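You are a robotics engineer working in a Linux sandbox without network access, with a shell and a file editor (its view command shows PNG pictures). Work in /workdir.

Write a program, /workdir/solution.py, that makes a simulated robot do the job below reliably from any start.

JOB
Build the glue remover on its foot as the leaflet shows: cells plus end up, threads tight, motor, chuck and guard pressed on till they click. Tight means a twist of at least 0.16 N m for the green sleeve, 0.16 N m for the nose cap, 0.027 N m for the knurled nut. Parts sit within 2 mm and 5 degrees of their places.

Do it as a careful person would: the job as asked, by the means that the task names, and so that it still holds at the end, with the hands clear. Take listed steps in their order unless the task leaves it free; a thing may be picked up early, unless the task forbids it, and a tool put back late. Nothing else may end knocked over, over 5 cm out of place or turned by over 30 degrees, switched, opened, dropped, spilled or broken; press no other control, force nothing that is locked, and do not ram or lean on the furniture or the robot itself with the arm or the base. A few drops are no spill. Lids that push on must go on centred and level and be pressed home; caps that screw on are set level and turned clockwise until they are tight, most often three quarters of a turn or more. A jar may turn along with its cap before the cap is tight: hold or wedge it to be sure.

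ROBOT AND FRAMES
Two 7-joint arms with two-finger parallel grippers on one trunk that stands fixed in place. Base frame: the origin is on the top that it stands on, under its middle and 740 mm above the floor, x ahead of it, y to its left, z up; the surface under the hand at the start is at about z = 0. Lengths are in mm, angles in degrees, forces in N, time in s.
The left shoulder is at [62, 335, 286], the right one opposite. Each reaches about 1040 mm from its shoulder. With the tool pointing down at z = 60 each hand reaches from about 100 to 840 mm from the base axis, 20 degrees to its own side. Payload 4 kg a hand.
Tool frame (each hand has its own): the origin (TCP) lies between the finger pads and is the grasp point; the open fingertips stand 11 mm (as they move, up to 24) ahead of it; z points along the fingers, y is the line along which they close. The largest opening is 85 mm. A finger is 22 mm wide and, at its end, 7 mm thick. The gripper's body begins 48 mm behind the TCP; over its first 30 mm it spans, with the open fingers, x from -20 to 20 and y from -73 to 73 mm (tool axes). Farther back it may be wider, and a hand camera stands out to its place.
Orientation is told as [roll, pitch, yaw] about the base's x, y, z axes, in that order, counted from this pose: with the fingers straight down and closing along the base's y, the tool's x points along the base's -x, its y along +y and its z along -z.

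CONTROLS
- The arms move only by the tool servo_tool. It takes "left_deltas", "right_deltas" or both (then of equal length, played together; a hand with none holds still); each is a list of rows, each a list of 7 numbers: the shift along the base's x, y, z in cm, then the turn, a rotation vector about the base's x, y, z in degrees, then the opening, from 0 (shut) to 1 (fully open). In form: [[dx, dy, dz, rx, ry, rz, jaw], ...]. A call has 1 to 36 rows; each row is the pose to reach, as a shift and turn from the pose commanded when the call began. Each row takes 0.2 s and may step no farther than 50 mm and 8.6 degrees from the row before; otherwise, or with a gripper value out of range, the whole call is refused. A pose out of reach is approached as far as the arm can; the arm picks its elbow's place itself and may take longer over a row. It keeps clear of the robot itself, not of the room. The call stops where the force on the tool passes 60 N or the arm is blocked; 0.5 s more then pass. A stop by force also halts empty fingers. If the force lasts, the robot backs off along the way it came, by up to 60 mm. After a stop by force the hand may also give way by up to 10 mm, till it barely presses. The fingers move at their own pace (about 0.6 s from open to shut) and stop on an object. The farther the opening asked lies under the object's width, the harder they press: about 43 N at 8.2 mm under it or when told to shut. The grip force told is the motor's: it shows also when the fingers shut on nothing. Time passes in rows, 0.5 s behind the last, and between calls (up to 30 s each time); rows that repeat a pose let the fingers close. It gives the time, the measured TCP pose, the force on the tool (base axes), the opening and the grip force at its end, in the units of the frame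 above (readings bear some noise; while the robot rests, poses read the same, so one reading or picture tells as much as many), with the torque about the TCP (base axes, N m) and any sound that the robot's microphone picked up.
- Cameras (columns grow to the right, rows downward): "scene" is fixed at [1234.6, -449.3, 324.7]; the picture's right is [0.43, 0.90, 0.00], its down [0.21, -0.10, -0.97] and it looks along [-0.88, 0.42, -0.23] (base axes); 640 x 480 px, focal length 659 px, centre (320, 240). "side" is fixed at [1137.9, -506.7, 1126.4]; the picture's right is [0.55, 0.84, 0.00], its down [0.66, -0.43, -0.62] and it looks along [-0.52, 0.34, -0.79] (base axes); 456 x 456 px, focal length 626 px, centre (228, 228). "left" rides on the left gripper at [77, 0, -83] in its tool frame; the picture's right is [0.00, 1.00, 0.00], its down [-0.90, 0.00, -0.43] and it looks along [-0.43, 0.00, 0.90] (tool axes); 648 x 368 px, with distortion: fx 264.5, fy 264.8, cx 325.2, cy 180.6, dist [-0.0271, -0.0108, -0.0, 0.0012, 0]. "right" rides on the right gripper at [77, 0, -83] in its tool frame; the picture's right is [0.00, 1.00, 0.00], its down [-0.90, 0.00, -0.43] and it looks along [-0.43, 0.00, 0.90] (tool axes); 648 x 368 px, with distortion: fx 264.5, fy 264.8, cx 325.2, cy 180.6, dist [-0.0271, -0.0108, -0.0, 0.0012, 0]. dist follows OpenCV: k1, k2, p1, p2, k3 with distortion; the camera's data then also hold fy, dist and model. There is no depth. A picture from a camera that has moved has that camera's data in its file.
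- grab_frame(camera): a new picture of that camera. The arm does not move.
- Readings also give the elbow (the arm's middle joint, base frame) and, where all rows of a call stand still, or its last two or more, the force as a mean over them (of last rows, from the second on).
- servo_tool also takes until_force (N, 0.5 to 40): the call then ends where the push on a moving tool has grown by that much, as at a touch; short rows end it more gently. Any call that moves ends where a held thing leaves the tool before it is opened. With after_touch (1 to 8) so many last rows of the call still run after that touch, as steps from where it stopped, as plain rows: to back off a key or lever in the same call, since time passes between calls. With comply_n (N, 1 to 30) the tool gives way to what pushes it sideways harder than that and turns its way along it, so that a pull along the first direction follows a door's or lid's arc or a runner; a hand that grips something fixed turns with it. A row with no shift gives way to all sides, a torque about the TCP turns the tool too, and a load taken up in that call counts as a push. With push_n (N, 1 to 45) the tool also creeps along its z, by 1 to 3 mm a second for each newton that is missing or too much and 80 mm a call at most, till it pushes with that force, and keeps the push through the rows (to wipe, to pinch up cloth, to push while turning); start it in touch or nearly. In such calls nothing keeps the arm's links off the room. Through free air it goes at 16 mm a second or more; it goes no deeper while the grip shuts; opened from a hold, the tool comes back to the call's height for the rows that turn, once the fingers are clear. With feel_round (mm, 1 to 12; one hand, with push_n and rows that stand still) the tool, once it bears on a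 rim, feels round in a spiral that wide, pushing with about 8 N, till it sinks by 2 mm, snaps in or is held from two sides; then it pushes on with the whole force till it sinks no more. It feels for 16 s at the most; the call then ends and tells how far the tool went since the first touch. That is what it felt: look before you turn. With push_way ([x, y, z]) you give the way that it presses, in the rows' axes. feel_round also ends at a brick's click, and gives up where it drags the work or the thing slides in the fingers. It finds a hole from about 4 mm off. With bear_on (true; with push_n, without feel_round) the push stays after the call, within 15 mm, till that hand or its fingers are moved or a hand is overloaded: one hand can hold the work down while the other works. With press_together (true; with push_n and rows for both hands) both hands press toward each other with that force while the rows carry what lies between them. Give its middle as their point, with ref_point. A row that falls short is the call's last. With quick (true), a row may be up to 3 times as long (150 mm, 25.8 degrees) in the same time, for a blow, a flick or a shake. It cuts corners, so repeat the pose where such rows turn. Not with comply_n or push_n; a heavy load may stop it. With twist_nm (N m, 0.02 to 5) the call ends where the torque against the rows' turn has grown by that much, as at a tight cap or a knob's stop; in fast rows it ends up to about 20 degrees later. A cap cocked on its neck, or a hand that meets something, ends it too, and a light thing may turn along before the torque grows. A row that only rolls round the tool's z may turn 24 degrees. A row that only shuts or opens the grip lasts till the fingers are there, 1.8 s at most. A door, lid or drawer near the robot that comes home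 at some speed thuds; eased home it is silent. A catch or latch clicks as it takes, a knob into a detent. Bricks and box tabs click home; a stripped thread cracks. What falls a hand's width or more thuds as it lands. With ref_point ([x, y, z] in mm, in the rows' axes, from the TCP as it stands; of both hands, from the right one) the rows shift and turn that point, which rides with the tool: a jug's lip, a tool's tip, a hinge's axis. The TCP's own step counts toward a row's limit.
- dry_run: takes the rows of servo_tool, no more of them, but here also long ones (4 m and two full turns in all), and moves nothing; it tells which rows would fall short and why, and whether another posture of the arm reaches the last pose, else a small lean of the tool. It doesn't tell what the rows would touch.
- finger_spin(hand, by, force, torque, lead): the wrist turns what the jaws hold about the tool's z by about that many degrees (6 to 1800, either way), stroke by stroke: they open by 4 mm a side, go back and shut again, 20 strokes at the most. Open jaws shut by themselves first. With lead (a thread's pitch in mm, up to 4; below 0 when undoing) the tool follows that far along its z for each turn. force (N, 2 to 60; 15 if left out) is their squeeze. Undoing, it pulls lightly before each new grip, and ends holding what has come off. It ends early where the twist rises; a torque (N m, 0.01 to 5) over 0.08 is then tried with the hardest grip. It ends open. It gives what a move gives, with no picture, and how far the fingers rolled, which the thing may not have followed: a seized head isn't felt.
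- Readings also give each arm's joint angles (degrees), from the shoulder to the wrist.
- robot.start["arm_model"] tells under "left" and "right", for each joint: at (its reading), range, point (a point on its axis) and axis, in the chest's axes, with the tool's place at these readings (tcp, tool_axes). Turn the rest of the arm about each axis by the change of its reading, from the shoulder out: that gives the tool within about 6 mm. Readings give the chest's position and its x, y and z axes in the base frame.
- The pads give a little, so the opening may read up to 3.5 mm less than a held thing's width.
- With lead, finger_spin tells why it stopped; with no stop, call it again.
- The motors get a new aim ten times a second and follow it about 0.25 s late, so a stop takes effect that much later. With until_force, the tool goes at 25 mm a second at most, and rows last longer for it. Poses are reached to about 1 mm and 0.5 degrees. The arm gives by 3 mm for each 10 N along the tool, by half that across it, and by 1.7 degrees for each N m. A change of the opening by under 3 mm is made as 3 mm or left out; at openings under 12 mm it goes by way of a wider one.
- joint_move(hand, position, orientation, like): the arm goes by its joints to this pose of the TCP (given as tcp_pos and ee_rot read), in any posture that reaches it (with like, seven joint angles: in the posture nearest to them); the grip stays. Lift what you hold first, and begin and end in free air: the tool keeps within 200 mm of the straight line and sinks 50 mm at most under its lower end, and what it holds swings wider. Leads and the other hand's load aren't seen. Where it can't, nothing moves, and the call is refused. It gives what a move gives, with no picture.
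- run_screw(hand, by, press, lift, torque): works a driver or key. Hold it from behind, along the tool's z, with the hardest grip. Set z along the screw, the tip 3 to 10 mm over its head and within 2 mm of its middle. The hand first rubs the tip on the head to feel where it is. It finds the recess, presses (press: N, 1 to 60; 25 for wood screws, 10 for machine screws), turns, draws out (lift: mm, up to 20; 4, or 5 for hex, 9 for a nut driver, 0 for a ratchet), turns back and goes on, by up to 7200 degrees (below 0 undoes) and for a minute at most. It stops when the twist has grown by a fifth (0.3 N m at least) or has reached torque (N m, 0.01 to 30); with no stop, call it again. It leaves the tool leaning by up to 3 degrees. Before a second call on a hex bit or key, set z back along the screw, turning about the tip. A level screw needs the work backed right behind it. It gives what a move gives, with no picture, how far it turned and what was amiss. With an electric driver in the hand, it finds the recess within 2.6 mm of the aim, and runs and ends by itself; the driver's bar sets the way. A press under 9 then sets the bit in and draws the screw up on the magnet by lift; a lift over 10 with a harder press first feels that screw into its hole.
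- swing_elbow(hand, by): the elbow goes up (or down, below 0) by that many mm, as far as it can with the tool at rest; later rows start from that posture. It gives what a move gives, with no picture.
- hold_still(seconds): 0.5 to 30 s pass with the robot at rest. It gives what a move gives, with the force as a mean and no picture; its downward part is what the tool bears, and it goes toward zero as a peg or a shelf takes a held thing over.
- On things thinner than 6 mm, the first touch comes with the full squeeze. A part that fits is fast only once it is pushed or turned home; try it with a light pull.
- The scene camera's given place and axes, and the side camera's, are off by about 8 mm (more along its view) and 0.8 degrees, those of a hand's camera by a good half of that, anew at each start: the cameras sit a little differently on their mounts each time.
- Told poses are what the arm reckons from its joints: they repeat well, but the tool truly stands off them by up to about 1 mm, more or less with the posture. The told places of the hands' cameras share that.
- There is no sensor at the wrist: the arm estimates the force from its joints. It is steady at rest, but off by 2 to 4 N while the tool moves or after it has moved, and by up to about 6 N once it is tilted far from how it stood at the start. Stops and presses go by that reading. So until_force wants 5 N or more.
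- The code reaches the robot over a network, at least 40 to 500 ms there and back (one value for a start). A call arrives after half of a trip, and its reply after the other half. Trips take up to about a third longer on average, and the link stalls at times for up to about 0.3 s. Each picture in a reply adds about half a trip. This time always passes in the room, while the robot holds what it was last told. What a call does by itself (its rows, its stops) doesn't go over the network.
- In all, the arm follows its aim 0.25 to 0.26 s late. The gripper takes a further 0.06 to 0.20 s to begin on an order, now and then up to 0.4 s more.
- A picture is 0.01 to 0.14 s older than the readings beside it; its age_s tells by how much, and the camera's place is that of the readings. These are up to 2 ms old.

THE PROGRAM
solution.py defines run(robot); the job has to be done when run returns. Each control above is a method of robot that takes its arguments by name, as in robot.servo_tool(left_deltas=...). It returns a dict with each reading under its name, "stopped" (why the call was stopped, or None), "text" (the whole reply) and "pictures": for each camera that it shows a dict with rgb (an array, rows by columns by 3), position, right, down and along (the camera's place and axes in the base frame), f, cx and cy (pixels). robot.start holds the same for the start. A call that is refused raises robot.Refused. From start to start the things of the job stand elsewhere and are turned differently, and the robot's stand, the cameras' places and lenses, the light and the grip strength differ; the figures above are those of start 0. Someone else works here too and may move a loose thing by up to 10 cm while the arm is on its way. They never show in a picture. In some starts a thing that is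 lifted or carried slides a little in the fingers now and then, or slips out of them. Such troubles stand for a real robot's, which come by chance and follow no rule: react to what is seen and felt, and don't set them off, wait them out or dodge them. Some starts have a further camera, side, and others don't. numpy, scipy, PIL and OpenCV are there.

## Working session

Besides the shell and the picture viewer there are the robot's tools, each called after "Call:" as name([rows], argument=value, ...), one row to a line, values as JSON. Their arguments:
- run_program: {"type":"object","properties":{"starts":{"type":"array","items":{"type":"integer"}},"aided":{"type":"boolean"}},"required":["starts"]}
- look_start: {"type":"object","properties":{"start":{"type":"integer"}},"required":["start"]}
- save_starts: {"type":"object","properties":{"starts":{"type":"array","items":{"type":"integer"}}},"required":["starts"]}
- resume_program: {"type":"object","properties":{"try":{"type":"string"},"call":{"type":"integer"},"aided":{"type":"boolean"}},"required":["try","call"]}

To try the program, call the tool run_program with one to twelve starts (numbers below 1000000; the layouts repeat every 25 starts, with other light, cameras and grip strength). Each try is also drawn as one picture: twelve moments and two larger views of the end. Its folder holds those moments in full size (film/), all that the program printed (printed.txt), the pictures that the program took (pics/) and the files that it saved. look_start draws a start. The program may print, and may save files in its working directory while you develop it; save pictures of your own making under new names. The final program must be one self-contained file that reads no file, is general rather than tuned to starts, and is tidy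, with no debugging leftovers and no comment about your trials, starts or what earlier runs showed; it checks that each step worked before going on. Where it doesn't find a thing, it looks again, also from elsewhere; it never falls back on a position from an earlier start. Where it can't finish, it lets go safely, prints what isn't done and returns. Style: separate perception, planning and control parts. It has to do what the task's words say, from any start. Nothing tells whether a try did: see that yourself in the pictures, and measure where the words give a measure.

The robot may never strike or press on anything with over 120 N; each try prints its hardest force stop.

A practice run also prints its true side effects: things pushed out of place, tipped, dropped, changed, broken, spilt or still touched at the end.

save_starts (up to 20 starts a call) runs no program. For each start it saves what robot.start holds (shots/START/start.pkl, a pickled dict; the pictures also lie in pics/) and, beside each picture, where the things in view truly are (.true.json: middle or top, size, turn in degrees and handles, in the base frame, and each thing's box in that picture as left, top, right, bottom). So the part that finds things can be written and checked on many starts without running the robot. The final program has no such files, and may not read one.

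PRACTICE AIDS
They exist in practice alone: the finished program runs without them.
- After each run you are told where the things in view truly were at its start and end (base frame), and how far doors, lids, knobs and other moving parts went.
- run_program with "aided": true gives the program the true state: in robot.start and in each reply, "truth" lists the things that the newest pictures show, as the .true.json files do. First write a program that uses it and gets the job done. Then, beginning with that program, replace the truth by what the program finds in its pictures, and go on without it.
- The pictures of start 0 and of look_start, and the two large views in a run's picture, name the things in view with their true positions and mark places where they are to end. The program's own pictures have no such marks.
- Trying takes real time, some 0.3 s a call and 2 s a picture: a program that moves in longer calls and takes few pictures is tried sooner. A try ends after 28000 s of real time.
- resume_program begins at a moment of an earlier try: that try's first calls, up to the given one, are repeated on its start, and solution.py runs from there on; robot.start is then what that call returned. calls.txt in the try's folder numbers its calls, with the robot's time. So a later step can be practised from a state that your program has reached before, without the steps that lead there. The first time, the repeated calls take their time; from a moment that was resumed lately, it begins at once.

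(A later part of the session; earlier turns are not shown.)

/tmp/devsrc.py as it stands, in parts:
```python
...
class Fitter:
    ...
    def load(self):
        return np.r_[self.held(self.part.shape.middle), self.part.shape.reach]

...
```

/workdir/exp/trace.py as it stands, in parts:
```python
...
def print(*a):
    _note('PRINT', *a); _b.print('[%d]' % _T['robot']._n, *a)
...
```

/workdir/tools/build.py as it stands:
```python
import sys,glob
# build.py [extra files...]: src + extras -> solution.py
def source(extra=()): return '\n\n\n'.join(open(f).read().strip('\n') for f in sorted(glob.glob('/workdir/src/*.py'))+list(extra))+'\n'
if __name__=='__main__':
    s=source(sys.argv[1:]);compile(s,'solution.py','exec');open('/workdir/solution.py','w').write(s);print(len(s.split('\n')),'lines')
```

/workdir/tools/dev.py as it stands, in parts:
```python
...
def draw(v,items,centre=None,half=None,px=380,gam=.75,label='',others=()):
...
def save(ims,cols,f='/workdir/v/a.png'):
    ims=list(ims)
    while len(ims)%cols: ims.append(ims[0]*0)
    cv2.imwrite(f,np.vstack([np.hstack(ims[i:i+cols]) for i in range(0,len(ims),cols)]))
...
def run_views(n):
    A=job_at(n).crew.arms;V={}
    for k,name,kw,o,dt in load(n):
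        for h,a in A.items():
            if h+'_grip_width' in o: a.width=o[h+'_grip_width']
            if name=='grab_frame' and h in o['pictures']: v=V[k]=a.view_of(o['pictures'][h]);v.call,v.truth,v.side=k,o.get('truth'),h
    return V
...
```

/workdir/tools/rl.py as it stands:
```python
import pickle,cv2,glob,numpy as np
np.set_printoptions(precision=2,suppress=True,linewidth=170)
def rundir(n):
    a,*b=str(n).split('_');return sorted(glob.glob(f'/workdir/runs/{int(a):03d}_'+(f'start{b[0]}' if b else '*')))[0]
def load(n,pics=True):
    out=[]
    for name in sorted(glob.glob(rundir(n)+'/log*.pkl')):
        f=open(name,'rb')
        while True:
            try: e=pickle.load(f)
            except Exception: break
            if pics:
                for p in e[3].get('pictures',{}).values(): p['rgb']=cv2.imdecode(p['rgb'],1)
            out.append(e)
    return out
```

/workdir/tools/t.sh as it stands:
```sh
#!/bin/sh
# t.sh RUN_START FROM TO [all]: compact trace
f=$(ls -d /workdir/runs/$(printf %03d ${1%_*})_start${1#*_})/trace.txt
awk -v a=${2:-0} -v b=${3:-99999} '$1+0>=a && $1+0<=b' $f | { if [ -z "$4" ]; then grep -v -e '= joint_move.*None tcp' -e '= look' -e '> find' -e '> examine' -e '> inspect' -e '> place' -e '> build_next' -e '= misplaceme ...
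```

```bash
cd /workdir; for s in 112 116 117 119 120 123 113 121; do echo == $s; grep -A30 "> screw(knurled nut)" runs/053_start$s/trace.txt | grep "spin\|twist_nm" | tail -3 | cut -c1-200; done; python3 - <<'EOF'
exec(open('/workdir/tools/dev.py').read())
for s in range(112,124):
    prev=None
    for k,name,kw,o,dt in load('53_%d'%s,False):
        if 'twist_nm' in kw:
            h='right' if 'right_deltas' in kw else 'left'
            print(s,k,o['stopped'],round(o[h+'_ee_rot'][2]-prev[h+'_ee_rot'][2],1),prev[h+'_wrist_torque'],o[h+'_wrist_torque'])
        if 'right_ee_rot' in o: prev=o
EOF
```

```text
== 112
 582   1608     = spin(right, 540, [5]) -> (44.00, True) tcp(499.9, -35.4, 157.5) F[0.0, -0.3, 3.2] w21.1  
 583   1619     = spin(right, 540, [5]) -> (2.00, True) tcp(499.9, -35.7, 157.4) F[-0.5, 0.6, 0.1] w22.1  
 585   1622     = play(right, [10], None, twist_nm=0.02) -> stopped in row 4 (right hand): the torque grew by the amount asked; the commanded pose is now the measured one tcp(499.8, -35.5, 157.3) F[-0
== 116
 567   1602     = spin(right, 540, [5]) -> (44.00, True) tcp(499.8, -34.7, 157.3) F[-2.1, 0.1, 0.9] w21.6  
 568   1614     = spin(right, 540, [5]) -> (9.00, True) tcp(499.7, -34.8, 157.7) F[-0.6, -0.5, 1.7] w22.1  
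 570   1617     = play(right, [11], None, twist_nm=0.02) -> stopped in row 3 (right hand): the torque grew by the amount asked; the commanded pose is now the measured one tcp(499.6, -34.8, 157.7) F[-0
== 117
 544   1425     = spin(left, 540, [5]) -> (54.00, True) tcp(265.2, -1.0, 158.0) F[-0.8, -0.5, 1.6] w21.6  
 545   1436     = spin(left, 540, [5]) -> (2.00, True) tcp(265.5, -0.8, 158.0) F[0.3, 0.3, 0.3] w21.6  
 547   1438     = play(left, [11], None, twist_nm=0.02) -> stopped in row 3 (left hand): the torque grew by the amount asked; the commanded pose is now the measured one tcp(265.5, -0.8, 158.0) F[0.0, 
== 119
 669   1714     = spin(right, 540, [5]) -> (48.00, True) tcp(500.0, -36.4, 157.2) F[-1.4, 0.7, -0.6] w22.1  
 670   1724     = spin(right, 540, [5]) -> (2.00, True) tcp(500.1, -36.4, 157.2) F[-0.5, 0.9, -1.7] w22.1  
 672   1727     = play(right, [11], None, twist_nm=0.02) -> stopped in row 3 (right hand): the torque grew by the amount asked; the commanded pose is now the measured one tcp(500.0, -36.3, 157.2) F[-0
== 120
 575   1737     = spin(right, 540, [5]) -> (42.00, True) tcp(499.5, -34.0, 156.7) F[1.2, -2.1, 2.8] w22.0  
 576   1748     = spin(right, 540, [5]) -> (3.00, True) tcp(500.0, -34.0, 156.7) F[-0.2, 1.3, 3.9] w22.0  
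 578   1754     = play(right, [11], None, twist_nm=0.02) -> stopped in row 11 (right hand): the torque grew by the amount asked; the commanded pose is now the measured one tcp(500.0, -33.9, 156.3) F[1
== 123
 561   1624     = spin(right, 540, [5]) -> (68.00, True) tcp(499.9, -35.4, 157.6) F[-0.4, -0.8, -0.7] w21.6  
 562   1635     = spin(right, 540, [5]) -> (2.00, True) tcp(499.9, -35.2, 157.5) F[1.1, 0.2, 0.8] w21.6  
 564   1638     = play(right, [11], None, twist_nm=0.02) -> stopped in row 3 (right hand): the torque grew by the amount asked; the commanded pose is now the measured one tcp(499.9, -35.2, 157.4) F[1.
== 113
 615   1626     = spin(right, 540, [5]) -> (42.00, True) tcp(498.0, -33.5, 155.3) F[0.1, -1.0, -2.0] w21.6  
 616   1637     = spin(right, 540, [5]) -> (2.00, True) tcp(498.2, -33.4, 155.3) F[-0.9, -2.0, -2.0] w21.6  
 618   1642     = play(right, [11], None, twist_nm=0.02) -> None tcp(498.4, -33.4, 155.3) F[0.3, -2.1, -1.3] w13.7  
== 121
 567   1627     = spin(right, 540, [5]) -> (48.00, True) tcp(398.2, -35.2, 156.2) F[0.3, 0.6, -1.1] w22.0  
 568   1638     = spin(right, 540, [5]) -> (2.00, True) tcp(398.3, -35.0, 156.6) F[0.3, 1.1, 1.1] w22.0  
 570   1641     = play(right, [11], None, twist_nm=0.02) -> stopped in row 4 (right hand): the torque grew by the amount asked; the commanded pose is now the measured one tcp(398.2, -34.8, 156.5) F[0.
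112 585 stopped in row 4 (right hand): the torque grew by the amount asked; the commanded pose is now the measured one 2.2 [-0.11, -0.12, -0.06] [-0.1, -0.14, -0.08]
113 618 None 5.8 [0.3, -0.02, -0.06] [0.34, 0.21, -0.03]
114 555 None 6.0 [0.15, 0.0, -0.07] [0.2, 0.19, 0.02]
116 570 stopped in row 3 (right hand): the torque grew by the amount asked; the commanded pose is now the measured one 0.7 [0.03, -0.09, -0.09] [-0.02, -0.09, -0.14]
117 547 stopped in row 3 (left hand): the torque grew by the amount asked; the commanded pose is now the measured one 0.9 [-0.13, -0.08, 0.17] [0.04, 0.0, 0.18]
118 558 None 6.0 [-0.43, -0.24, -0.15] [-0.12, -0.15, -0.05]
119 672 stopped in row 3 (right hand): the torque grew by the amount asked; the commanded pose is now the measured one 0.9 [-0.09, -0.09, -0.04] [0.08, -0.05, -0.08]
120 578 stopped in row 11 (right hand): the torque grew by the amount asked; the commanded pose is now the measured one 6.1 [-0.11, 0.02, -0.06] [0.21, 0.36, -0.11]
121 570 stopped in row 4 (right hand): the torque grew by the amount asked; the commanded pose is now the measured one 1.3 [-0.07, 0.11, 0.2] [-0.04, 0.15, 0.14]
123 564 stopped in row 3 (right hand): the torque grew by the amount asked; the commanded pose is now the measured one 0.5 [0.15, 0.05, 0.19] [0.16, 0.16, 0.05]
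```

```bash
cd /workdir && tools/t.sh 53_122 440 560 | cut -c1-230 | head -110
```

```text
 440 1102 = spin(540,[5]) -> (540.00,False) tcp(599.5,34.7,110.6) F[-0.4,2.5,0.2] w68.0 
 441 1148 = spin(540,[5]) -> (540.00,False) tcp(599.5,34.2,109.3) F[0.6,1.7,-0.3] w67.7 
 442 1169 = spin(540,[5]) -> (1.00,True) tcp(599.3,34.3,109.7) F[-0.1,2.1,0.1] w67.7 
 443 1182 = spin(540,[5]) -> (2.00,True) tcp(599.5,34.4,109.7) F[-0.2,1.8,0.7] w68.0 
 444 1183 = play([5]) tcp(599.2,34.7,140.2) F[1.0,1.8,0.3] w68.0 
 444 1183 < screw -> True 
 444 1183 > sits(green sleeve,22,2.60)
 445 1185 = play([3]) tcp(599.5,34.9,174.7) F[0.3,3.0,-1.4] w68.0 
 451 1196 = measure(green sleeve,[2],[22.0,24.5,27.0,29.5,32.0]) -> (0.57,(599.6,34.6,22.2)/ax[-0.002,0.001,1.0]/y179.8) 
 451 1196 < inspect -> True (0.2,0.0,21.9)/ax[0.002,-0.001,1.0]/y0.0 [2.8s]
 451 1196 < sits -> True [2.8s]
 451 1196 ===== nose cap
 457 1210 = search(nose cap,[2],(343.6,204.9,0.3)/up/y179.8,0.33) -> 0.68 (342.7,204.7,0.3)/up/y179.8 
 457 1210 = identify(nose cap,[2],(342.7,204.7,0.3)/up/y179.8) -> (0.68,(342.7,204.7,0.3)/up/y-115.8,0.41) 
 457 1210 < examine -> True (342.7,204.7,0.3)/up/y-115.8 [1.6s]
 457 1210 = plan_toward_seat(nose cap,[2],0.60,True) True 
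 457 1210 > take(nose cap,Carry(1.70 left w48.0 open[62.0,62.0] grasp(0.0,0.0,23.4)/ax[0.0,0.0,-1.0]/y90.0 goal(599.8,34.7,98.8)/up/y-90.2 above[24,23,0,130,0,27,2] over[29,46,0,52,0,82,-28]))
 459 1214 = play([3],62.00) tcp(343.0,204.8,83.5) F[0.0,2.7,-0.3] w62.1 
 460 1217 = play([8],uf=9) tcp(342.8,204.8,45.6) F[1.4,2.0,0.6] w62.1 
 462 1219 = play([8],uf=7) tcp(342.5,204.8,23.8) F[0.5,2.7,-0.7] w62.1 
 463 1221 = play([3],0) tcp(343.3,204.7,23.8) F[0.6,3.0,-0.3] w47.9 
 464 1221 = fit_gripped(nose cap,(342.7,204.7,0.4)/up/y-115.8,[1]) -> (0.9,0.1,23.0)/ax[0.011,-0.001,-1.0]/y89.9 
 465 1222 = play([4]) tcp(342.9,204.8,31.8) F[0.2,2.4,0.3] w47.9 
 466 1224 = play([5]) tcp(343.0,204.9,84.0) F[0.7,0.0,-1.1] w47.9 
 466 1224 < take held (0.9,0.1,23.0)/ax[0.011,-0.001,-1.0]/y89.9 planned (0.0,0.0,23.4)/ax[0.0,0.0,-1.0]/y90.0 
 466 1224 > insert()
 468 1231 = play([8]) tcp(598.4,34.8,168.6) F[-1.1,1.9,-0.2] w47.6 
 469 1231 = fit_held(nose cap,(0.9,0.1,23.0)/ax[0.011,-0.001,-1.0]/y89.9) -> (-1.9,0.5,20.4)/ax[0.112,-0.002,-0.994]/y89.9 
 470 1233 = play([5],uf=9) tcp(600.3,35.2,147.1) F[0.1,2.1,-1.8] w47.6 
 470 1233 > _feel_in((600.7,34.5,98.4)/up/y-90.2)
 471 1235 = play([6],uf=6) tcp(600.2,34.8,125.7) F[-1.2,2.4,-2.7] w47.6 
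 472 1238 = play([15],uf=6) -> TOUCH10 tcp(600.2,35.0,119.6) F[0.2,1.4,1.3] w47.6 
 473 1240 = play([6],push_n=5.30) tcp(600.3,34.9,119.5) F[-0.9,2.0,5.4] w47.6 
 473 1240 < _feel_in -> True 
 474 1242 = play([3],62.00) tcp(600.3,34.9,119.5) F[0.1,1.4,0.7] w62.4 
 475 1243 = play([5]) tcp(600.4,34.7,146.7) F[0.4,1.4,-0.4] w62.4 
 475 1243 > sits(nose cap,98.50,2.00)
 476 1245 = play([3]) tcp(600.6,35.0,181.4) F[-1.1,0.5,0.1] w62.4 
 483 1264 = measure(nose cap,[2],[94.0,96.5,99.0,101.5]) -> (0.66,(602.2,34.8,100.3)/ax[0.041,0.009,0.999]/y179.8) 
 483 1264 < inspect -> True (-2.4,-0.1,100.0)/ax[-0.041,-0.009,0.999]/y-0.0 [1.8s]
 483 1264 < sits -> False [1.8s]
 483 1264 PRINT Setback: the nose cap doesn't sit right
 483 1264 > recover()
 483 1264 ===== nose cap
 483 1264 > review()
 483 1264 > verify(nose cap)
 483 1264 > sits(nose cap,98.50,2.00)
 488 1280 = measure(nose cap,[2],[94.0,96.5,99.0,101.5]) -> (0.66,(602.3,34.9,100.5)/ax[0.039,0.007,0.999]/y179.8) 
 488 1280 < inspect -> True (-2.5,-0.2,100.1)/ax[-0.039,-0.007,0.999]/y-0.0 [1.8s]
 488 1280 < sits -> False [1.8s]
 488 1280 > take_off(nose cap)
 494 1292 = identify(nose cap,[2],(602.3,34.9,100.5)/ax[0.039,0.007,0.999]/y179.8) -> (0.00,0.00) [6.1s]
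 494 1292 = rule_out(nose cap,(602.3,34.9,100.5)/ax[0.039,0.007,0.999]/y179.8) 
 494 1292 = search(nose cap,[1]) -> 0.31 (594.7,82.6,0.3)/up/y179.8 
 494 1292 < examine -> False None [7.3s]
 497 1304 = search(nose cap,[1]) -> 0.26 (647.7,89.2,24.3)/ax[0.919,0.394,-0.0]/y-157.9 
 503 1320 = search(nose cap,[2],(647.7,89.2,24.3)/ax[0.919,0.394,-0.0]/y-157.9,0.33) -> 0.04 None 
 503 1320 = identify(nose cap,[2],(647.7,89.2,24.3)/ax[0.919,0.394,-0.0]/y-157.9) -> (0.10,(658.3,74.2,39.2)/ax[-0.612,0.692,0.383]/y139.6,0.00) [3.7s]
 503 1320 = rule_out(nose cap,(647.7,89.2,24.3)/ax[0.919,0.394,-0.0]/y-157.9) 
 503 1320 = search(nose cap,[1]) -> 0.04 None 
 503 1320 < examine -> False None [5.4s]
 503 1320 = search(nose cap,[1],least=0.12) -> 0.25 (632.9,117.7,0.3)/up/y179.8 
 509 1339 = search(nose cap,[2],(632.9,117.7,0.3)/up/y179.8,0.33) -> 0.17 None 
 509 1339 = identify(nose cap,[2],(632.9,117.7,0.3)/up/y179.8) -> (0.01,(619.3,148.4,24.3)/ax[0.053,-0.999,0.0]/y-87.2,0.00) [3.6s]
 509 1339 = rule_out(nose cap,(632.9,117.7,0.3)/up/y179.8) 
 509 1339 = search(nose cap,[1]) -> 0.28 (541.7,58.9,24.3)/ax[-0.337,0.942,-0.0]/y-70.5 
 509 1339 < examine -> False None [5.3s]
 512 1354 = search(nose cap,[1]) -> 0.27 (546.4,-32.1,0.3)/up/y179.8 
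 519 1370 = search(nose cap,[2],(546.4,-32.1,0.3)/up/y179.8,0.33) -> 0.02 None 
 519 1370 = identify(nose cap,[2],(546.4,-32.1,0.3)/up/y179.8) -> (0.08,(566.8,-0.6,24.3)/ax[-0.077,-0.997,-0.0]/y84.9,0.02) [4.5s]
 519 1370 = rule_out(nose cap,(546.4,-32.1,0.3)/up/y179.8) 
 519 1370 = search(nose cap,[1]) -> 0.00 None 
 519 1370 < examine -> False None [6.0s]
 519 1370 = search(nose cap,[1],least=0.12) -> 0.21 (571.8,-30.4,24.3)/ax[-0.399,-0.917,0.0]/y-115.7 
 520 1377 = play([3]) tcp(550.9,-25.4,104.2) F[1.1,2.1,0.1] w62.4 
 526 1393 = search(nose cap,[2],(571.8,-30.4,24.3)/ax[-0.399,-0.917,0.0]/y-115.7,0.33) -> 0.07 None 
 526 1393 = identify(nose cap,[2],(571.8,-30.4,24.3)/ax[-0.399,-0.917,0.0]/y-115.7) -> (0.01,(576.0,-39.9,24.3)/ax[0.447,0.894,0.0]/y85.4,0.00) [4.7s]
 526 1393 = rule_out(nose cap,(571.8,-30.4,24.3)/ax[-0.399,-0.917,0.0]/y-115.7) 
 526 1393 = search(nose cap,[1]) -> 0.05 None 
 526 1393 < examine -> False None [6.6s]
 532 1411 = identify(nose cap,[2],(599.8,34.7,104.8)/up/y179.8) -> (0.00,0.00) [7.2s]
 532 1411 = rule_out(nose cap,(599.8,34.7,104.8)/up/y179.8) 
 532 1411 = search(nose cap,[1]) -> 0.28 (596.6,80.8,24.3)/ax[0.447,0.895,-0.0]/y-112.9 
 532 1411 < examine -> False None [8.6s]
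 535 1423 = search(nose cap,[1]) -> 0.00 None 
 535 1423 = search(nose cap,[1],least=0.20) -> 0.00 None 
 535 1423 = search(nose cap,[1],least=0.20) -> 0.00 None 
 537 1426 = search(nose cap,[1]) -> 0.27 (598.4,-30.0,24.3)/ax[-0.238,-0.971,0.0]/y-100.9 
 543 1444 = search(nose cap,[2],(598.4,-30.0,24.3)/ax[-0.238,-0.971,0.0]/y-100.9,0.33) -> 0.09 None 
 543 1444 = identify(nose cap,[2],(598.4,-30.0,24.3)/ax[-0.238,-0.971,0.0]/y-100.9) -> (0.08,(579.0,-10.7,51.9)/ax[0.101,-0.737,-0.669]/y97.1,0.03) [4.0s]
 543 1444 = rule_out(nose cap,(598.4,-30.0,24.3)/ax[-0.238,-0.971,0.0]/y-100.9) 
 543 1444 = search(nose cap,[1]) -> 0.17 None 
 543 1444 < examine -> False None [6.6s]
 543 1444 = search(nose cap,[1],least=0.20) -> 0.25 (597.5,-46.3,0.3)/up/y179.8 
 549 1463 = search(nose cap,[2],(597.5,-46.3,0.3)/up/y179.8,0.33) -> 0.23 None 
 549 1463 = identify(nose cap,[2],(597.5,-46.3,0.3)/up/y179.8) -> (0.05,(623.6,-45.7,24.3)/ax[-0.872,-0.49,0.0]/y-153.0,0.02) [3.8s]
 549 1463 = rule_out(nose cap,(597.5,-46.3,0.3)/up/y179.8) 
 549 1463 = search(nose cap,[1]) -> 0.00 None 
 549 1463 < examine -> False None [6.2s]
 552 1474 = search(nose cap,[1]) -> 0.01 None 
 552 1474 = search(nose cap,[1],least=0.20) -> 0.01 None 
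 552 1474 = search(nose cap,[1],least=0.20) -> 0.01 None 
 555 1480 = search(nose cap,[1]) -> 0.00 None 
 555 1480 = search(nose cap,[1],least=0.20) -> 0.00 None 
 555 1480 = search(nose cap,[1],least=0.20) -> 0.00 None 
 557 1487 = search(nose cap,[1]) -> 0.00 None 
 557 1487 = search(nose cap,[1],least=0.20) -> 0.00 None 
 557 1487 = search(nose cap,[1],least=0.20) -> 0.00 None 
 559 1495 = search(nose cap,[1]) -> 0.07 None 
 559 1495 = search(nose cap,[1],least=0.20) -> 0.07 None 
```

```bash
cd /workdir && grep -n "knurled nut" runs/053_start115/trace.txt | cut -c1-230 | head -40; sed -n '/< survey/,/=====/p' runs/053_start115/trace.txt | cut -c1-200 | grep -v "joint_move\|look(\|play(" | head -60
```

```text
54:  34     94   = search(knurled nut, [6], arr(335, 500, 3)) -> 0.37 (573.1, 75.4, 7.3)/ax[0.153, 0.988, 0.0]/y73.1 [2.4s]
67:              knurled nut (573.1, 75.4, 7.3)/ax[0.153, 0.988, 0.0]/y73.1
109:  61    187   > examine(knurled nut)
119:  70    206     = search(knurled nut, [2], arr(70, 70, 3), (573.1, 75.4, 7.3)/ax[0.153, 0.988, 0.0]/y73.1, 0.33) -> 0.37 (573.3, 74.5, 7.4)/ax[-0.12, 0.993, -0.0]/y-172.5 [1.8s]
120:  70    206     = identify(knurled nut, [2], (573.3, 74.5, 7.4)/ax[-0.12, 0.993, -0.0]/y-172.5) -> (0.39, (567.0, 78.2, 7.4)/ax[0.98, 0.2, 0.0]/y7.1, 0.03)  [4.7s]
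124:  73    220     = search(knurled nut, [3], arr(70, 70, 3), (567.0, 78.2, 7.4)/ax[0.98, 0.2, 0.0]/y7.1, 0.33) -> 0.41 (573.6, 74.6, 7.4)/ax[-0.118, 0.993, -0.0]/y-125.8 [3.5s]
125:  73    220     = identify(knurled nut, [3], (573.6, 74.6, 7.4)/ax[-0.118, 0.993, -0.0]/y-125.8) -> (0.36, (573.9, 74.2, 7.4)/ax[-0.147, 0.989, -0.0]/y-79.1, 0.01)  [7.2s]
129:  76    238     = search(knurled nut, [4], arr(70, 70, 3), (573.9, 74.2, 7.4)/ax[-0.147, 0.989, -0.0]/y-79.1, 0.33) -> 0.37 (571.8, 74.5, 7.4)/ax[0.318, 0.948, -0.0]/y-114.3 [2.5s]
130:  76    238     = identify(knurled nut, [4], (571.8, 74.5, 7.4)/ax[0.318, 0.948, -0.0]/y-114.3) -> (0.37, (571.8, 74.5, 7.4)/ax[0.315, 0.949, -0.0]/y-120.1, 0.03)  [6.1s]
132:  76    238   > move_aside(knurled nut)
862: 512   1318 ===== knurled nut
864: 512   1318   > place(knurled nut)
865: 512   1318     > find(knurled nut)
866: 512   1318       > examine(knurled nut)
873: 518   1331         = search(knurled nut, [2], arr(70, 70, 3), (571.8, 74.5, 7.4)/ax[0.315, 0.949, -0.0]/y-120.1, 0.33) -> 0.39 (573.1, 76.6, 7.3)/ax[-0.057, 0.998, -0.0]/y-93.0 [1.8s]
874: 518   1331         = identify(knurled nut, [2], (573.1, 76.6, 7.3)/ax[-0.057, 0.998, -0.0]/y-93.0) -> (0.39, (573.0, 76.5, 7.3)/ax[-0.052, 0.999, -0.0]/y-85.8, 0.06)  [5.3s]
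878: 521   1345         = search(knurled nut, [3], arr(70, 70, 3), (573.0, 76.5, 7.3)/ax[-0.052, 0.999, -0.0]/y-85.8, 0.33) -> 0.34 (572.1, 75.1, 7.3)/ax[0.155, 0.988, -0.0]/y-98.0 [2.9s]
879: 521   1345         = identify(knurled nut, [3], (572.1, 75.1, 7.3)/ax[0.155, 0.988, -0.0]/y-98.0) -> (0.33, (572.5, 74.8, 7.3)/ax[0.161, 0.987, -0.0]/y-99.9, 0.01)  [5.8s]
885: 526   1371         = search(knurled nut, [4], arr(70, 70, 3), (572.5, 74.8, 7.3)/ax[0.161, 0.987, -0.0]/y-99.9, 0.33) -> 0.33 None [2.3s]
886: 526   1371         = identify(knurled nut, [4], (572.5, 74.8, 7.3)/ax[0.161, 0.987, -0.0]/y-99.9) -> (0.33, (572.4, 74.8, 7.3)/ax[0.167, 0.986, -0.0]/y-100.0, 0.01)  [5.4s]
887: 526   1371         = rule_out(knurled nut, (572.5, 74.8, 7.3)/ax[0.161, 0.987, -0.0]/y-99.9) -> None  
888: 526   1371         = search(knurled nut, [1], arr(150, 150, 3)) -> 0.23 (623.5, 4.3, 13.6)/ax[0.0, 0.0, 1.0]/y0.0 
893: 529   1386       = search(knurled nut, [1], arr(300, 300, 3)) -> 0.20 None 
894: 529   1386       = search(knurled nut, [1], arr(300, 300, 3), least=0.12) -> 0.20 (645.3, 65.9, 13.6)/ax[0.0, -0.0, 1.0]/y0.0 
895: 529   1386       > examine(knurled nut)
903: 536   1406         = search(knurled nut, [2], arr(70, 70, 3), (645.3, 65.9, 13.6)/ax[0.0, -0.0, 1.0]/y0.0, 0.33) -> 0.16 None 
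904: 536   1406         = identify(knurled nut, [2], (645.3, 65.9, 13.6)/ax[0.0, -0.0, 1.0]/y0.0) -> (0.16, (647.3, 65.4, 13.6)/ax[-0.0, -0.0, 1.0]/y-3.2, 0.05)  [3.2s]
905: 536   1406         = rule_out(knurled nut, (645.3, 65.9, 13.6)/ax[0.0, -0.0, 1.0]/y0.0) -> None  
906: 536   1406         = search(knurled nut, [1], arr(150, 150, 3)) -> 0.20 None 
908: 536   1406       = search(knurled nut, [1], arr(300, 300, 3), least=0.12) -> 0.19 (553.8, 8.1, 13.6)/ax[-0.0, -0.0, 1.0]/y0.0 
909: 536   1406       > examine(knurled nut)
918: 544   1431         = search(knurled nut, [2], arr(70, 70, 3), (553.8, 8.1, 13.6)/ax[-0.0, -0.0, 1.0]/y0.0, 0.33) -> 0.22 None [1.6s]
919: 544   1431         = identify(knurled nut, [2], (553.8, 8.1, 13.6)/ax[-0.0, -0.0, 1.0]/y0.0) -> (0.32, (553.6, -0.7, 20.6)/ax[-0.001, 1.0, -0.0]/y-90.0, 0.07)  [3.6s]
924: 548   1444         = search(knurled nut, [3], arr(70, 70, 3), (553.6, -0.7, 20.6)/ax[-0.001, 1.0, -0.0]/y-90.0, 0.33) -> 0.21 None [2.0s]
925: 548   1444         = identify(knurled nut, [3], (553.6, -0.7, 20.6)/ax[-0.001, 1.0, -0.0]/y-90.0) -> (0.21, (551.5, -0.6, 20.7)/ax[0.014, 1.0, -0.0]/y-84.3, 0.04)  [5.9s]
932: 554   1470         = search(knurled nut, [4], arr(70, 70, 3), (551.5, -0.6, 20.7)/ax[0.014, 1.0, -0.0]/y-84.3, 0.33) -> 0.21 None [2.1s]
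933: 554   1470         = identify(knurled nut, [4], (551.5, -0.6, 20.7)/ax[0.014, 1.0, -0.0]/y-84.3) -> (0.22, (549.8, -0.7, 20.7)/ax[-0.006, 1.0, -0.0]/y-89.3, 0.02)  [5.9s]
934: 554   1470         = rule_out(knurled nut, (551.5, -0.6, 20.7)/ax[0.014, 1.0, -0.0]/y-84.3) -> None  
935: 554   1470         = search(knurled nut, [1], arr(150, 150, 3)) -> 0.13 None 
940: 557   1484       = search(knurled nut, [1], arr(300, 300, 3)) -> 0.19 None 
  34     94 < survey -> None 
              green sleeve (911.5, 153.8, 23.4)/ax[0.961, -0.277, -0.0]/y162.1
              rod guard (588.6, 271.8, 11.0)/ax[-0.929, -0.37, -0.0]/y20.4
              nose cap (398.6, -11.4, 0.3)/ax[0.0, 0.0, 1.0]/y179.9
              motor cup (573.8, 156.6, 0.3)/ax[-0.0, 0.0, 1.0]/y-157.3
              motor (598.2, -15.3, 14.1)/ax[0.783, -0.623, 0.0]/y-38.1
              contact bridge (787.8, -6.6, 0.3)/ax[-0.0, -0.0, 1.0]/y175.7
              round board (490.7, 76.1, 25.3)/ax[-0.001, 0.0, 1.0]/y-179.2
              first cell (836.8, -28.1, 0.3)/ax[-0.0, 0.0, 1.0]/y179.9
              second cell (558.8, -27.5, 0.3)/ax[-0.0, 0.0, 1.0]/y179.9
              brass chuck (447.8, -47.5, 6.1)/ax[0.997, -0.077, 0.0]/y-6.7
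              knurled nut (573.1, 75.4, 7.3)/ax[0.153, 0.988, 0.0]/y73.1
              steel rod (330.5, 73.4, 3.3)/ax[0.006, 0.001, 1.0]/y179.7
              block (415.6, 76.6, 0.3)/ax[-0.0, -0.0, 1.0]/y179.7 leaflet (580.3, -215.2, 0.3)/ax[-0.0, -0.0, 1.0]/y179.8 [32.6s]
  34     94 > clear_round_foot()
  34     94   > examine(motor)
  40    142     = search(motor, [2], arr(70, 70, 3), (598.2, -15.3, 14.1)/ax[0.783, -0.623, 0.0]/y-38.1, 0.33) -> 0.64 (597.5, -15.4, 14.1)/ax[0.787, -0.617, -0.0]/y138.2 [2.2s]
  40    142     = identify(motor, [2], (597.5, -15.4, 14.1)/ax[0.787, -0.617, -0.0]/y138.2) -> (0.64, (597.5, -15.4, 14.1)/ax[0.787, -0.617, -0.0]/y141.9, 0.32)  
  40    142   < examine -> True (597.5, -15.4, 14.1)/ax[0.787, -0.617, -0.0]/y141.9 [4.1s]
  40    142   > move_aside(motor)
  40    142     > take(motor, Carry(1.69 left w27.7 open[35.7, 41.7] grasp(-16.8, -0.0, 33.0)/ax[1.0, 0.0, -0.0]/y0.0 goal(215.3, -89.3, 14.2)/ax[0.5, -0.866, 0.0]/y-150.0 above[33, 61, 0, 45, 0, 74, 
  52    171       = fit_gripped(motor, (598.6, -16.0, 14.1)/ax[0.784, -0.62, 0.0]/y-38.5, [2]) -> (-33.4, 0.1, 16.9)/ax[1.0, -0.01, -0.001]/y41.7  
  54    174     < take -> None held (-33.4, 0.1, 16.9)/ax[1.0, -0.01, -0.001]/y41.7 planned (-33.0, 0.0, 16.8)/ax[1.0, 0.0, -0.0]/y90.0 
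  54    174     > set_down((215.3, -89.3, 14.2)/ax[0.5, -0.866, 0.0]/y-150.0, [68.8, 37.34, -0.05, 97.06, 0.04, 45.6, -8.88], 41.70)
  57    178       = fit_held(motor, (-33.4, 0.1, 16.9)/ax[1.0, -0.01, -0.001]/y41.7) -> (-33.4, 0.1, 16.9)/ax[1.0, -0.01, -0.001]/y41.7  
  61    187   < move_aside -> True  [7.3s]
  61    187   > examine(knurled nut)
  70    206     = search(knurled nut, [2], arr(70, 70, 3), (573.1, 75.4, 7.3)/ax[0.153, 0.988, 0.0]/y73.1, 0.33) -> 0.37 (573.3, 74.5, 7.4)/ax[-0.12, 0.993, -0.0]/y-172.5 [1.8s]
  70    206     = identify(knurled nut, [2], (573.3, 74.5, 7.4)/ax[-0.12, 0.993, -0.0]/y-172.5) -> (0.39, (567.0, 78.2, 7.4)/ax[0.98, 0.2, 0.0]/y7.1, 0.03)  [4.7s]
  73    220     = search(knurled nut, [3], arr(70, 70, 3), (567.0, 78.2, 7.4)/ax[0.98, 0.2, 0.0]/y7.1, 0.33) -> 0.41 (573.6, 74.6, 7.4)/ax[-0.118, 0.993, -0.0]/y-125.8 [3.5s]
  73    220     = identify(knurled nut, [3], (573.6, 74.6, 7.4)/ax[-0.118, 0.993, -0.0]/y-125.8) -> (0.36, (573.9, 74.2, 7.4)/ax[-0.147, 0.989, -0.0]/y-79.1, 0.01)  [7.2s]
  76    238     = search(knurled nut, [4], arr(70, 70, 3), (573.9, 74.2, 7.4)/ax[-0.147, 0.989, -0.0]/y-79.1, 0.33) -> 0.37 (571.8, 74.5, 7.4)/ax[0.318, 0.948, -0.0]/y-114.3 [2.5s]
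  76    238     = identify(knurled nut, [4], (571.8, 74.5, 7.4)/ax[0.318, 0.948, -0.0]/y-114.3) -> (0.37, (571.8, 74.5, 7.4)/ax[0.315, 0.949, -0.0]/y-120.1, 0.03)  [6.1s]
  76    238   < examine -> True (571.8, 74.5, 7.4)/ax[0.315, 0.949, -0.0]/y-120.1 [33.9s]
  76    238   > move_aside(knurled nut)
  76    238   < move_aside -> False  [7.1s]
  76    238 ===== first cell
```

```bash
cd /workdir && tools/t.sh 53_119 215 256 | cut -c1-200; tools/t.sh 53_119 310 350 | cut -c1-200
```

```text
 218 528 = measure(round board,[2],[57.0,59.5,62.0]) -> (0.65,(500.2,-34.4,57.9)/ax[-0.004,-0.0,1.0]/y-0.4) 
 218 528 < inspect -> True (0.1,0.3,57.6)/ax[-0.004,-0.0,1.0]/y-0.5 [2.2s]
 218 528 < sits -> True [2.2s]
 218 528 ===== motor cup
 224 545 = search(motor cup,[2],(362.2,-134.0,0.3)/up/y30.2,0.33) -> 0.71 (362.6,-134.4,0.3)/up/y29.9 
 224 545 = identify(motor cup,[2],(362.6,-134.4,0.3)/up/y29.9) -> (0.71,(362.6,-134.4,0.3)/up/y30.0,0.14) [1.5s]
 224 545 < examine -> True (362.6,-134.4,0.3)/up/y30.0 [3.9s]
 224 545 = plan_toward_seat(motor cup,[2],0.60,True) True 
 224 545 > take(motor cup,Carry(1.45 right w38.8 open[52.8,52.8] grasp(0.0,0.0,24.7)/ax[0.0,0.0,-1.0]/y-15.0 goal(499.8,-34.5,58.9)/up/y-0.2 above[33,27,0,121,0,32,-18] over[34,40,0,85,0,55,-49]))
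 226 552 = play([3],52.80) tcp(363.0,-134.2,85.3) F[-0.5,-0.1,-0.2] w53.3 
 227 554 = play([8],uf=9) tcp(362.2,-134.5,46.8) F[-0.7,1.4,0.0] w53.3 
 229 557 = play([8],uf=7) tcp(362.8,-134.3,25.0) F[-1.2,0.1,0.6] w53.3 
 230 558 = play([3],0) tcp(362.8,-134.3,25.2) F[-0.8,-0.8,0.7] w38.5 
 231 558 = fit_gripped(motor cup,(362.9,-134.2,0.3)/up/y30.0,[0]) -> (1.4,0.2,24.7)/ax[-0.005,-0.001,-1.0]/y-15.6 
 232 560 = play([4]) tcp(362.7,-134.0,33.1) F[-0.3,0.3,-0.7] w38.5 
 233 561 = play([5]) tcp(362.6,-134.0,85.6) F[-0.9,1.4,-1.3] w38.5 
 233 561 < take held (1.4,0.2,24.7)/ax[-0.005,-0.001,-1.0]/y-15.6 planned (0.0,0.0,24.7)/ax[0.0,0.0,-1.0]/y-15.0 
 233 561 > insert()
 236 566 = play([2]) tcp(499.0,-33.9,112.3) F[-0.4,0.2,0.3] w38.5 
 237 566 = fit_held(motor cup,(1.4,0.2,24.7)/ax[-0.005,-0.001,-1.0]/y-15.6) -> (1.6,0.1,24.7)/ax[-0.005,-0.001,-1.0]/y6.3 
 238 568 = play([4],uf=9) tcp(498.5,-34.4,93.0) F[-0.5,-0.2,1.2] w38.5 
 238 568 > _feel_in((499.8,-34.9,58.5)/up/y-0.2)
 239 569 = play([2]) tcp(498.2,-35.3,94.0) F[-0.5,1.2,0.0] w38.5 
 240 570 = play([2]) tcp(498.1,-35.3,93.8) F[-0.5,1.3,-0.1] w38.5 
 241 571 = play([2]) tcp(498.5,-34.4,93.6) F[-1.3,1.5,-0.8] w38.5 
 242 574 = play([14],uf=6) -> TOUCH11 tcp(499.2,-34.8,85.8) F[-0.6,0.4,1.6] w38.5 
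 243 575 = play([6],push_n=7.20) tcp(499.4,-34.5,85.8) F[-0.9,-0.4,6.6] w38.5 
 244 578 = play([9],push_n=6.20) tcp(500.1,-34.3,85.6) F[-1.5,-0.6,5.2] w38.5 
 245 594 = play([6],push_n=8.20,feel_round=2.50) tcp(502.5,-34.4,84.1) F[1.8,1.4,7.6] w38.5 
 245 594 < _feel_in -> True 
 246 596 = play([3],52.80) tcp(502.6,-34.7,84.0) F[-0.5,1.9,0.4] w53.3 
 247 598 = play([5]) tcp(498.8,-34.5,109.5) F[0.0,1.2,-0.2] w53.3 
 247 598 > sits(motor cup,58.60,1.60)
 248 600 = play([3],85.00) tcp(498.9,-34.4,109.6) F[-0.9,0.6,-1.1] w85.3 
 252 608 = measure(motor cup,[2],[58.6,61.1]) -> (0.45,(500.8,-35.3,57.0)/ax[-0.001,0.088,0.996]/y-2.2) 
 252 608 < inspect -> True (0.7,-0.5,56.7)/ax[-0.001,0.088,0.996]/y-2.3 [1.5s]
 252 608 < sits -> False [1.5s]
 252 608 PRINT Setback: the motor cup doesn't sit right
 252 608 > recover()
 252 608 ===== motor cup
 252 608 > review()
 252 608 > verify(motor cup)
 252 608 > sits(motor cup,58.60,1.60)
 256 615 = measure(motor cup,[2],[58.6,61.1]) -> (0.45,(500.7,-35.2,57.0)/ax[0.006,0.085,0.996]/y-2.4) 
 256 615 < inspect -> True (0.6,-0.4,56.7)/ax[0.006,0.085,0.996]/y-2.4 [1.9s]
 256 615 < sits -> False [1.9s]
 256 615 > square_up()
 256 615 = plan_stand([2],54.45,[2],40) -> (1,[33.69,39.45,-0.01,83.95,0.02,56.59,-33.69]) 
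 310 737 = play([13],uf=5) -> TOUCH9 tcp(489.9,-146.2,24.6) F[-0.9,0.5,1.8] w38.7 
 311 738 = play([3],52.80) tcp(489.9,-146.2,24.5) F[-0.7,0.5,1.4] w52.8 
 312 740 = play([5]) tcp(489.9,-145.5,54.5) F[-0.1,0.8,-0.2] w52.8 
 312 740 < move_aside -> True [12.2s]
 312 740 < verify -> False [37.2s]
 312 740 > verify(round board)
 312 740 > sits(round board,57,1.60)
 313 742 = play([3],85.00) tcp(489.7,-145.7,54.1) F[-0.1,0.8,-0.2] w84.8 
 318 750 = measure(round board,[2],[57.0,59.5,62.0]) -> (0.64,(499.8,-35.1,57.9)/ax[-0.013,-0.001,1.0]/y-1.4) 
 318 750 < inspect -> True (-0.3,-0.3,57.6)/ax[-0.013,-0.001,1.0]/y-1.4 [2.4s]
 318 750 < sits -> True [2.4s]
 318 750 < verify -> True [2.4s]
 324 762 = search(motor cup,[2],(490.1,-145.4,0.3)/up/y-15.0,0.33) -> 0.68 (489.9,-146.8,0.3)/up/y-15.3 [1.5s]
 324 762 = identify(motor cup,[2],(489.9,-146.8,0.3)/up/y-15.3) -> (0.68,(489.9,-146.8,0.3)/up/y-15.1,0.11) [2.4s]
 324 762 < examine -> True (489.9,-146.8,0.3)/up/y-15.1 [7.2s]
 324 762 = plan_toward_seat(motor cup,[2],0.60,True) True 
 324 762 > take(motor cup,Carry(1.35 right w38.8 open[52.8,52.8] grasp(0.0,0.0,24.7)/ax[0.0,0.0,-1.0]/y120.0 goal(499.8,-34.5,58.9)/up/y-0.2 above[23,37,0,100,0,43,82] over[34,40,0,85,0,55,86]))
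 326 773 = play([3],52.80) tcp(489.8,-146.8,84.5) F[0.5,0.2,-0.1] w52.8 
 327 775 = play([8],uf=9) tcp(490.1,-146.8,47.0) F[-1.2,1.7,0.3] w52.8 
 329 777 = play([8],uf=7) tcp(489.3,-146.7,24.2) F[-1.4,1.4,0.9] w52.8 
 330 779 = play([3],0) tcp(489.2,-146.7,25.2) F[-0.8,0.9,2.1] w38.7 
 331 779 = fit_gripped(motor cup,(489.5,-146.4,0.3)/up/y-15.1,[2]) -> (0.8,0.0,25.0)/ax[0.003,-0.0,-1.0]/y119.7 
 332 780 = play([4]) tcp(489.6,-146.5,33.4) F[-0.7,1.7,-0.1] w38.7 
 333 782 = play([5]) tcp(489.5,-145.9,85.8) F[-1.0,1.9,1.4] w38.7 
 333 782 < take held (0.8,0.0,25.0)/ax[0.003,-0.0,-1.0]/y119.7 planned (0.0,0.0,24.7)/ax[0.0,0.0,-1.0]/y120.0 
 333 782 > insert()
 336 786 = play([2]) tcp(500.0,-35.7,111.9) F[-1.6,2.2,0.4] w38.7 
 337 786 = fit_held(motor cup,(0.8,0.0,25.0)/ax[0.003,-0.0,-1.0]/y119.7) -> (0.8,0.0,25.0)/ax[0.003,-0.0,-1.0]/y119.7 
 338 788 = play([4],uf=9) tcp(500.5,-35.6,94.0) F[-1.3,0.3,0.7] w38.7 
 338 788 > _feel_in((499.8,-34.9,58.6)/up/y-0.2)
 339 791 = play([14],uf=6) tcp(500.8,-35.3,83.5) F[-1.1,-1.1,5.5] w38.7 
 340 793 = play([6],push_n=8.70) tcp(500.9,-35.3,83.5) F[-1.1,-0.6,8.3] w38.7 
 340 793 < _feel_in -> True 
 341 794 = play([3],52.80) tcp(500.8,-35.3,83.5) F[-0.4,0.3,0.4] w52.8 
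 342 796 = play([5]) tcp(500.1,-35.8,110.0) F[-0.9,1.0,0.0] w52.8 
 342 796 > sits(motor cup,58.60,1.60)
 343 798 = play([3],85.00) tcp(500.3,-36.1,109.5) F[-0.9,1.0,-0.1] w84.8 
 347 805 = measure(motor cup,[2],[58.6,61.1]) -> (0.66,(497.9,-35.8,61.1)/ax[-0.091,0.017,0.996]/y-0.4) 
 347 805 < inspect -> True (-2.2,-1.0,60.8)/ax[-0.091,0.017,0.996]/y-0.5 [1.5s]
 347 805 < sits -> False [1.5s]
 347 805 PRINT Setback: the motor cup doesn't sit right
 347 805 > recover()
 347 805 ===== motor cup
 347 805 > review()
 347 805 > verify(motor cup)
 347 805 > sits(motor cup,58.60,1.60)
```

```bash
cd /workdir && python3 - <<'EOF'
exec(open('/workdir/tools/dev.py').read())
V=run_views('53_115');c=np.array([573,81,7.]);ims=[]
for k,v in V.items():
    if (61<k<=76 or 512<k<=526):
        ims.append(draw(v,[],c,28,300,label=str(k)))
save(ims,4)
EOF
```

```text
(no output)
```

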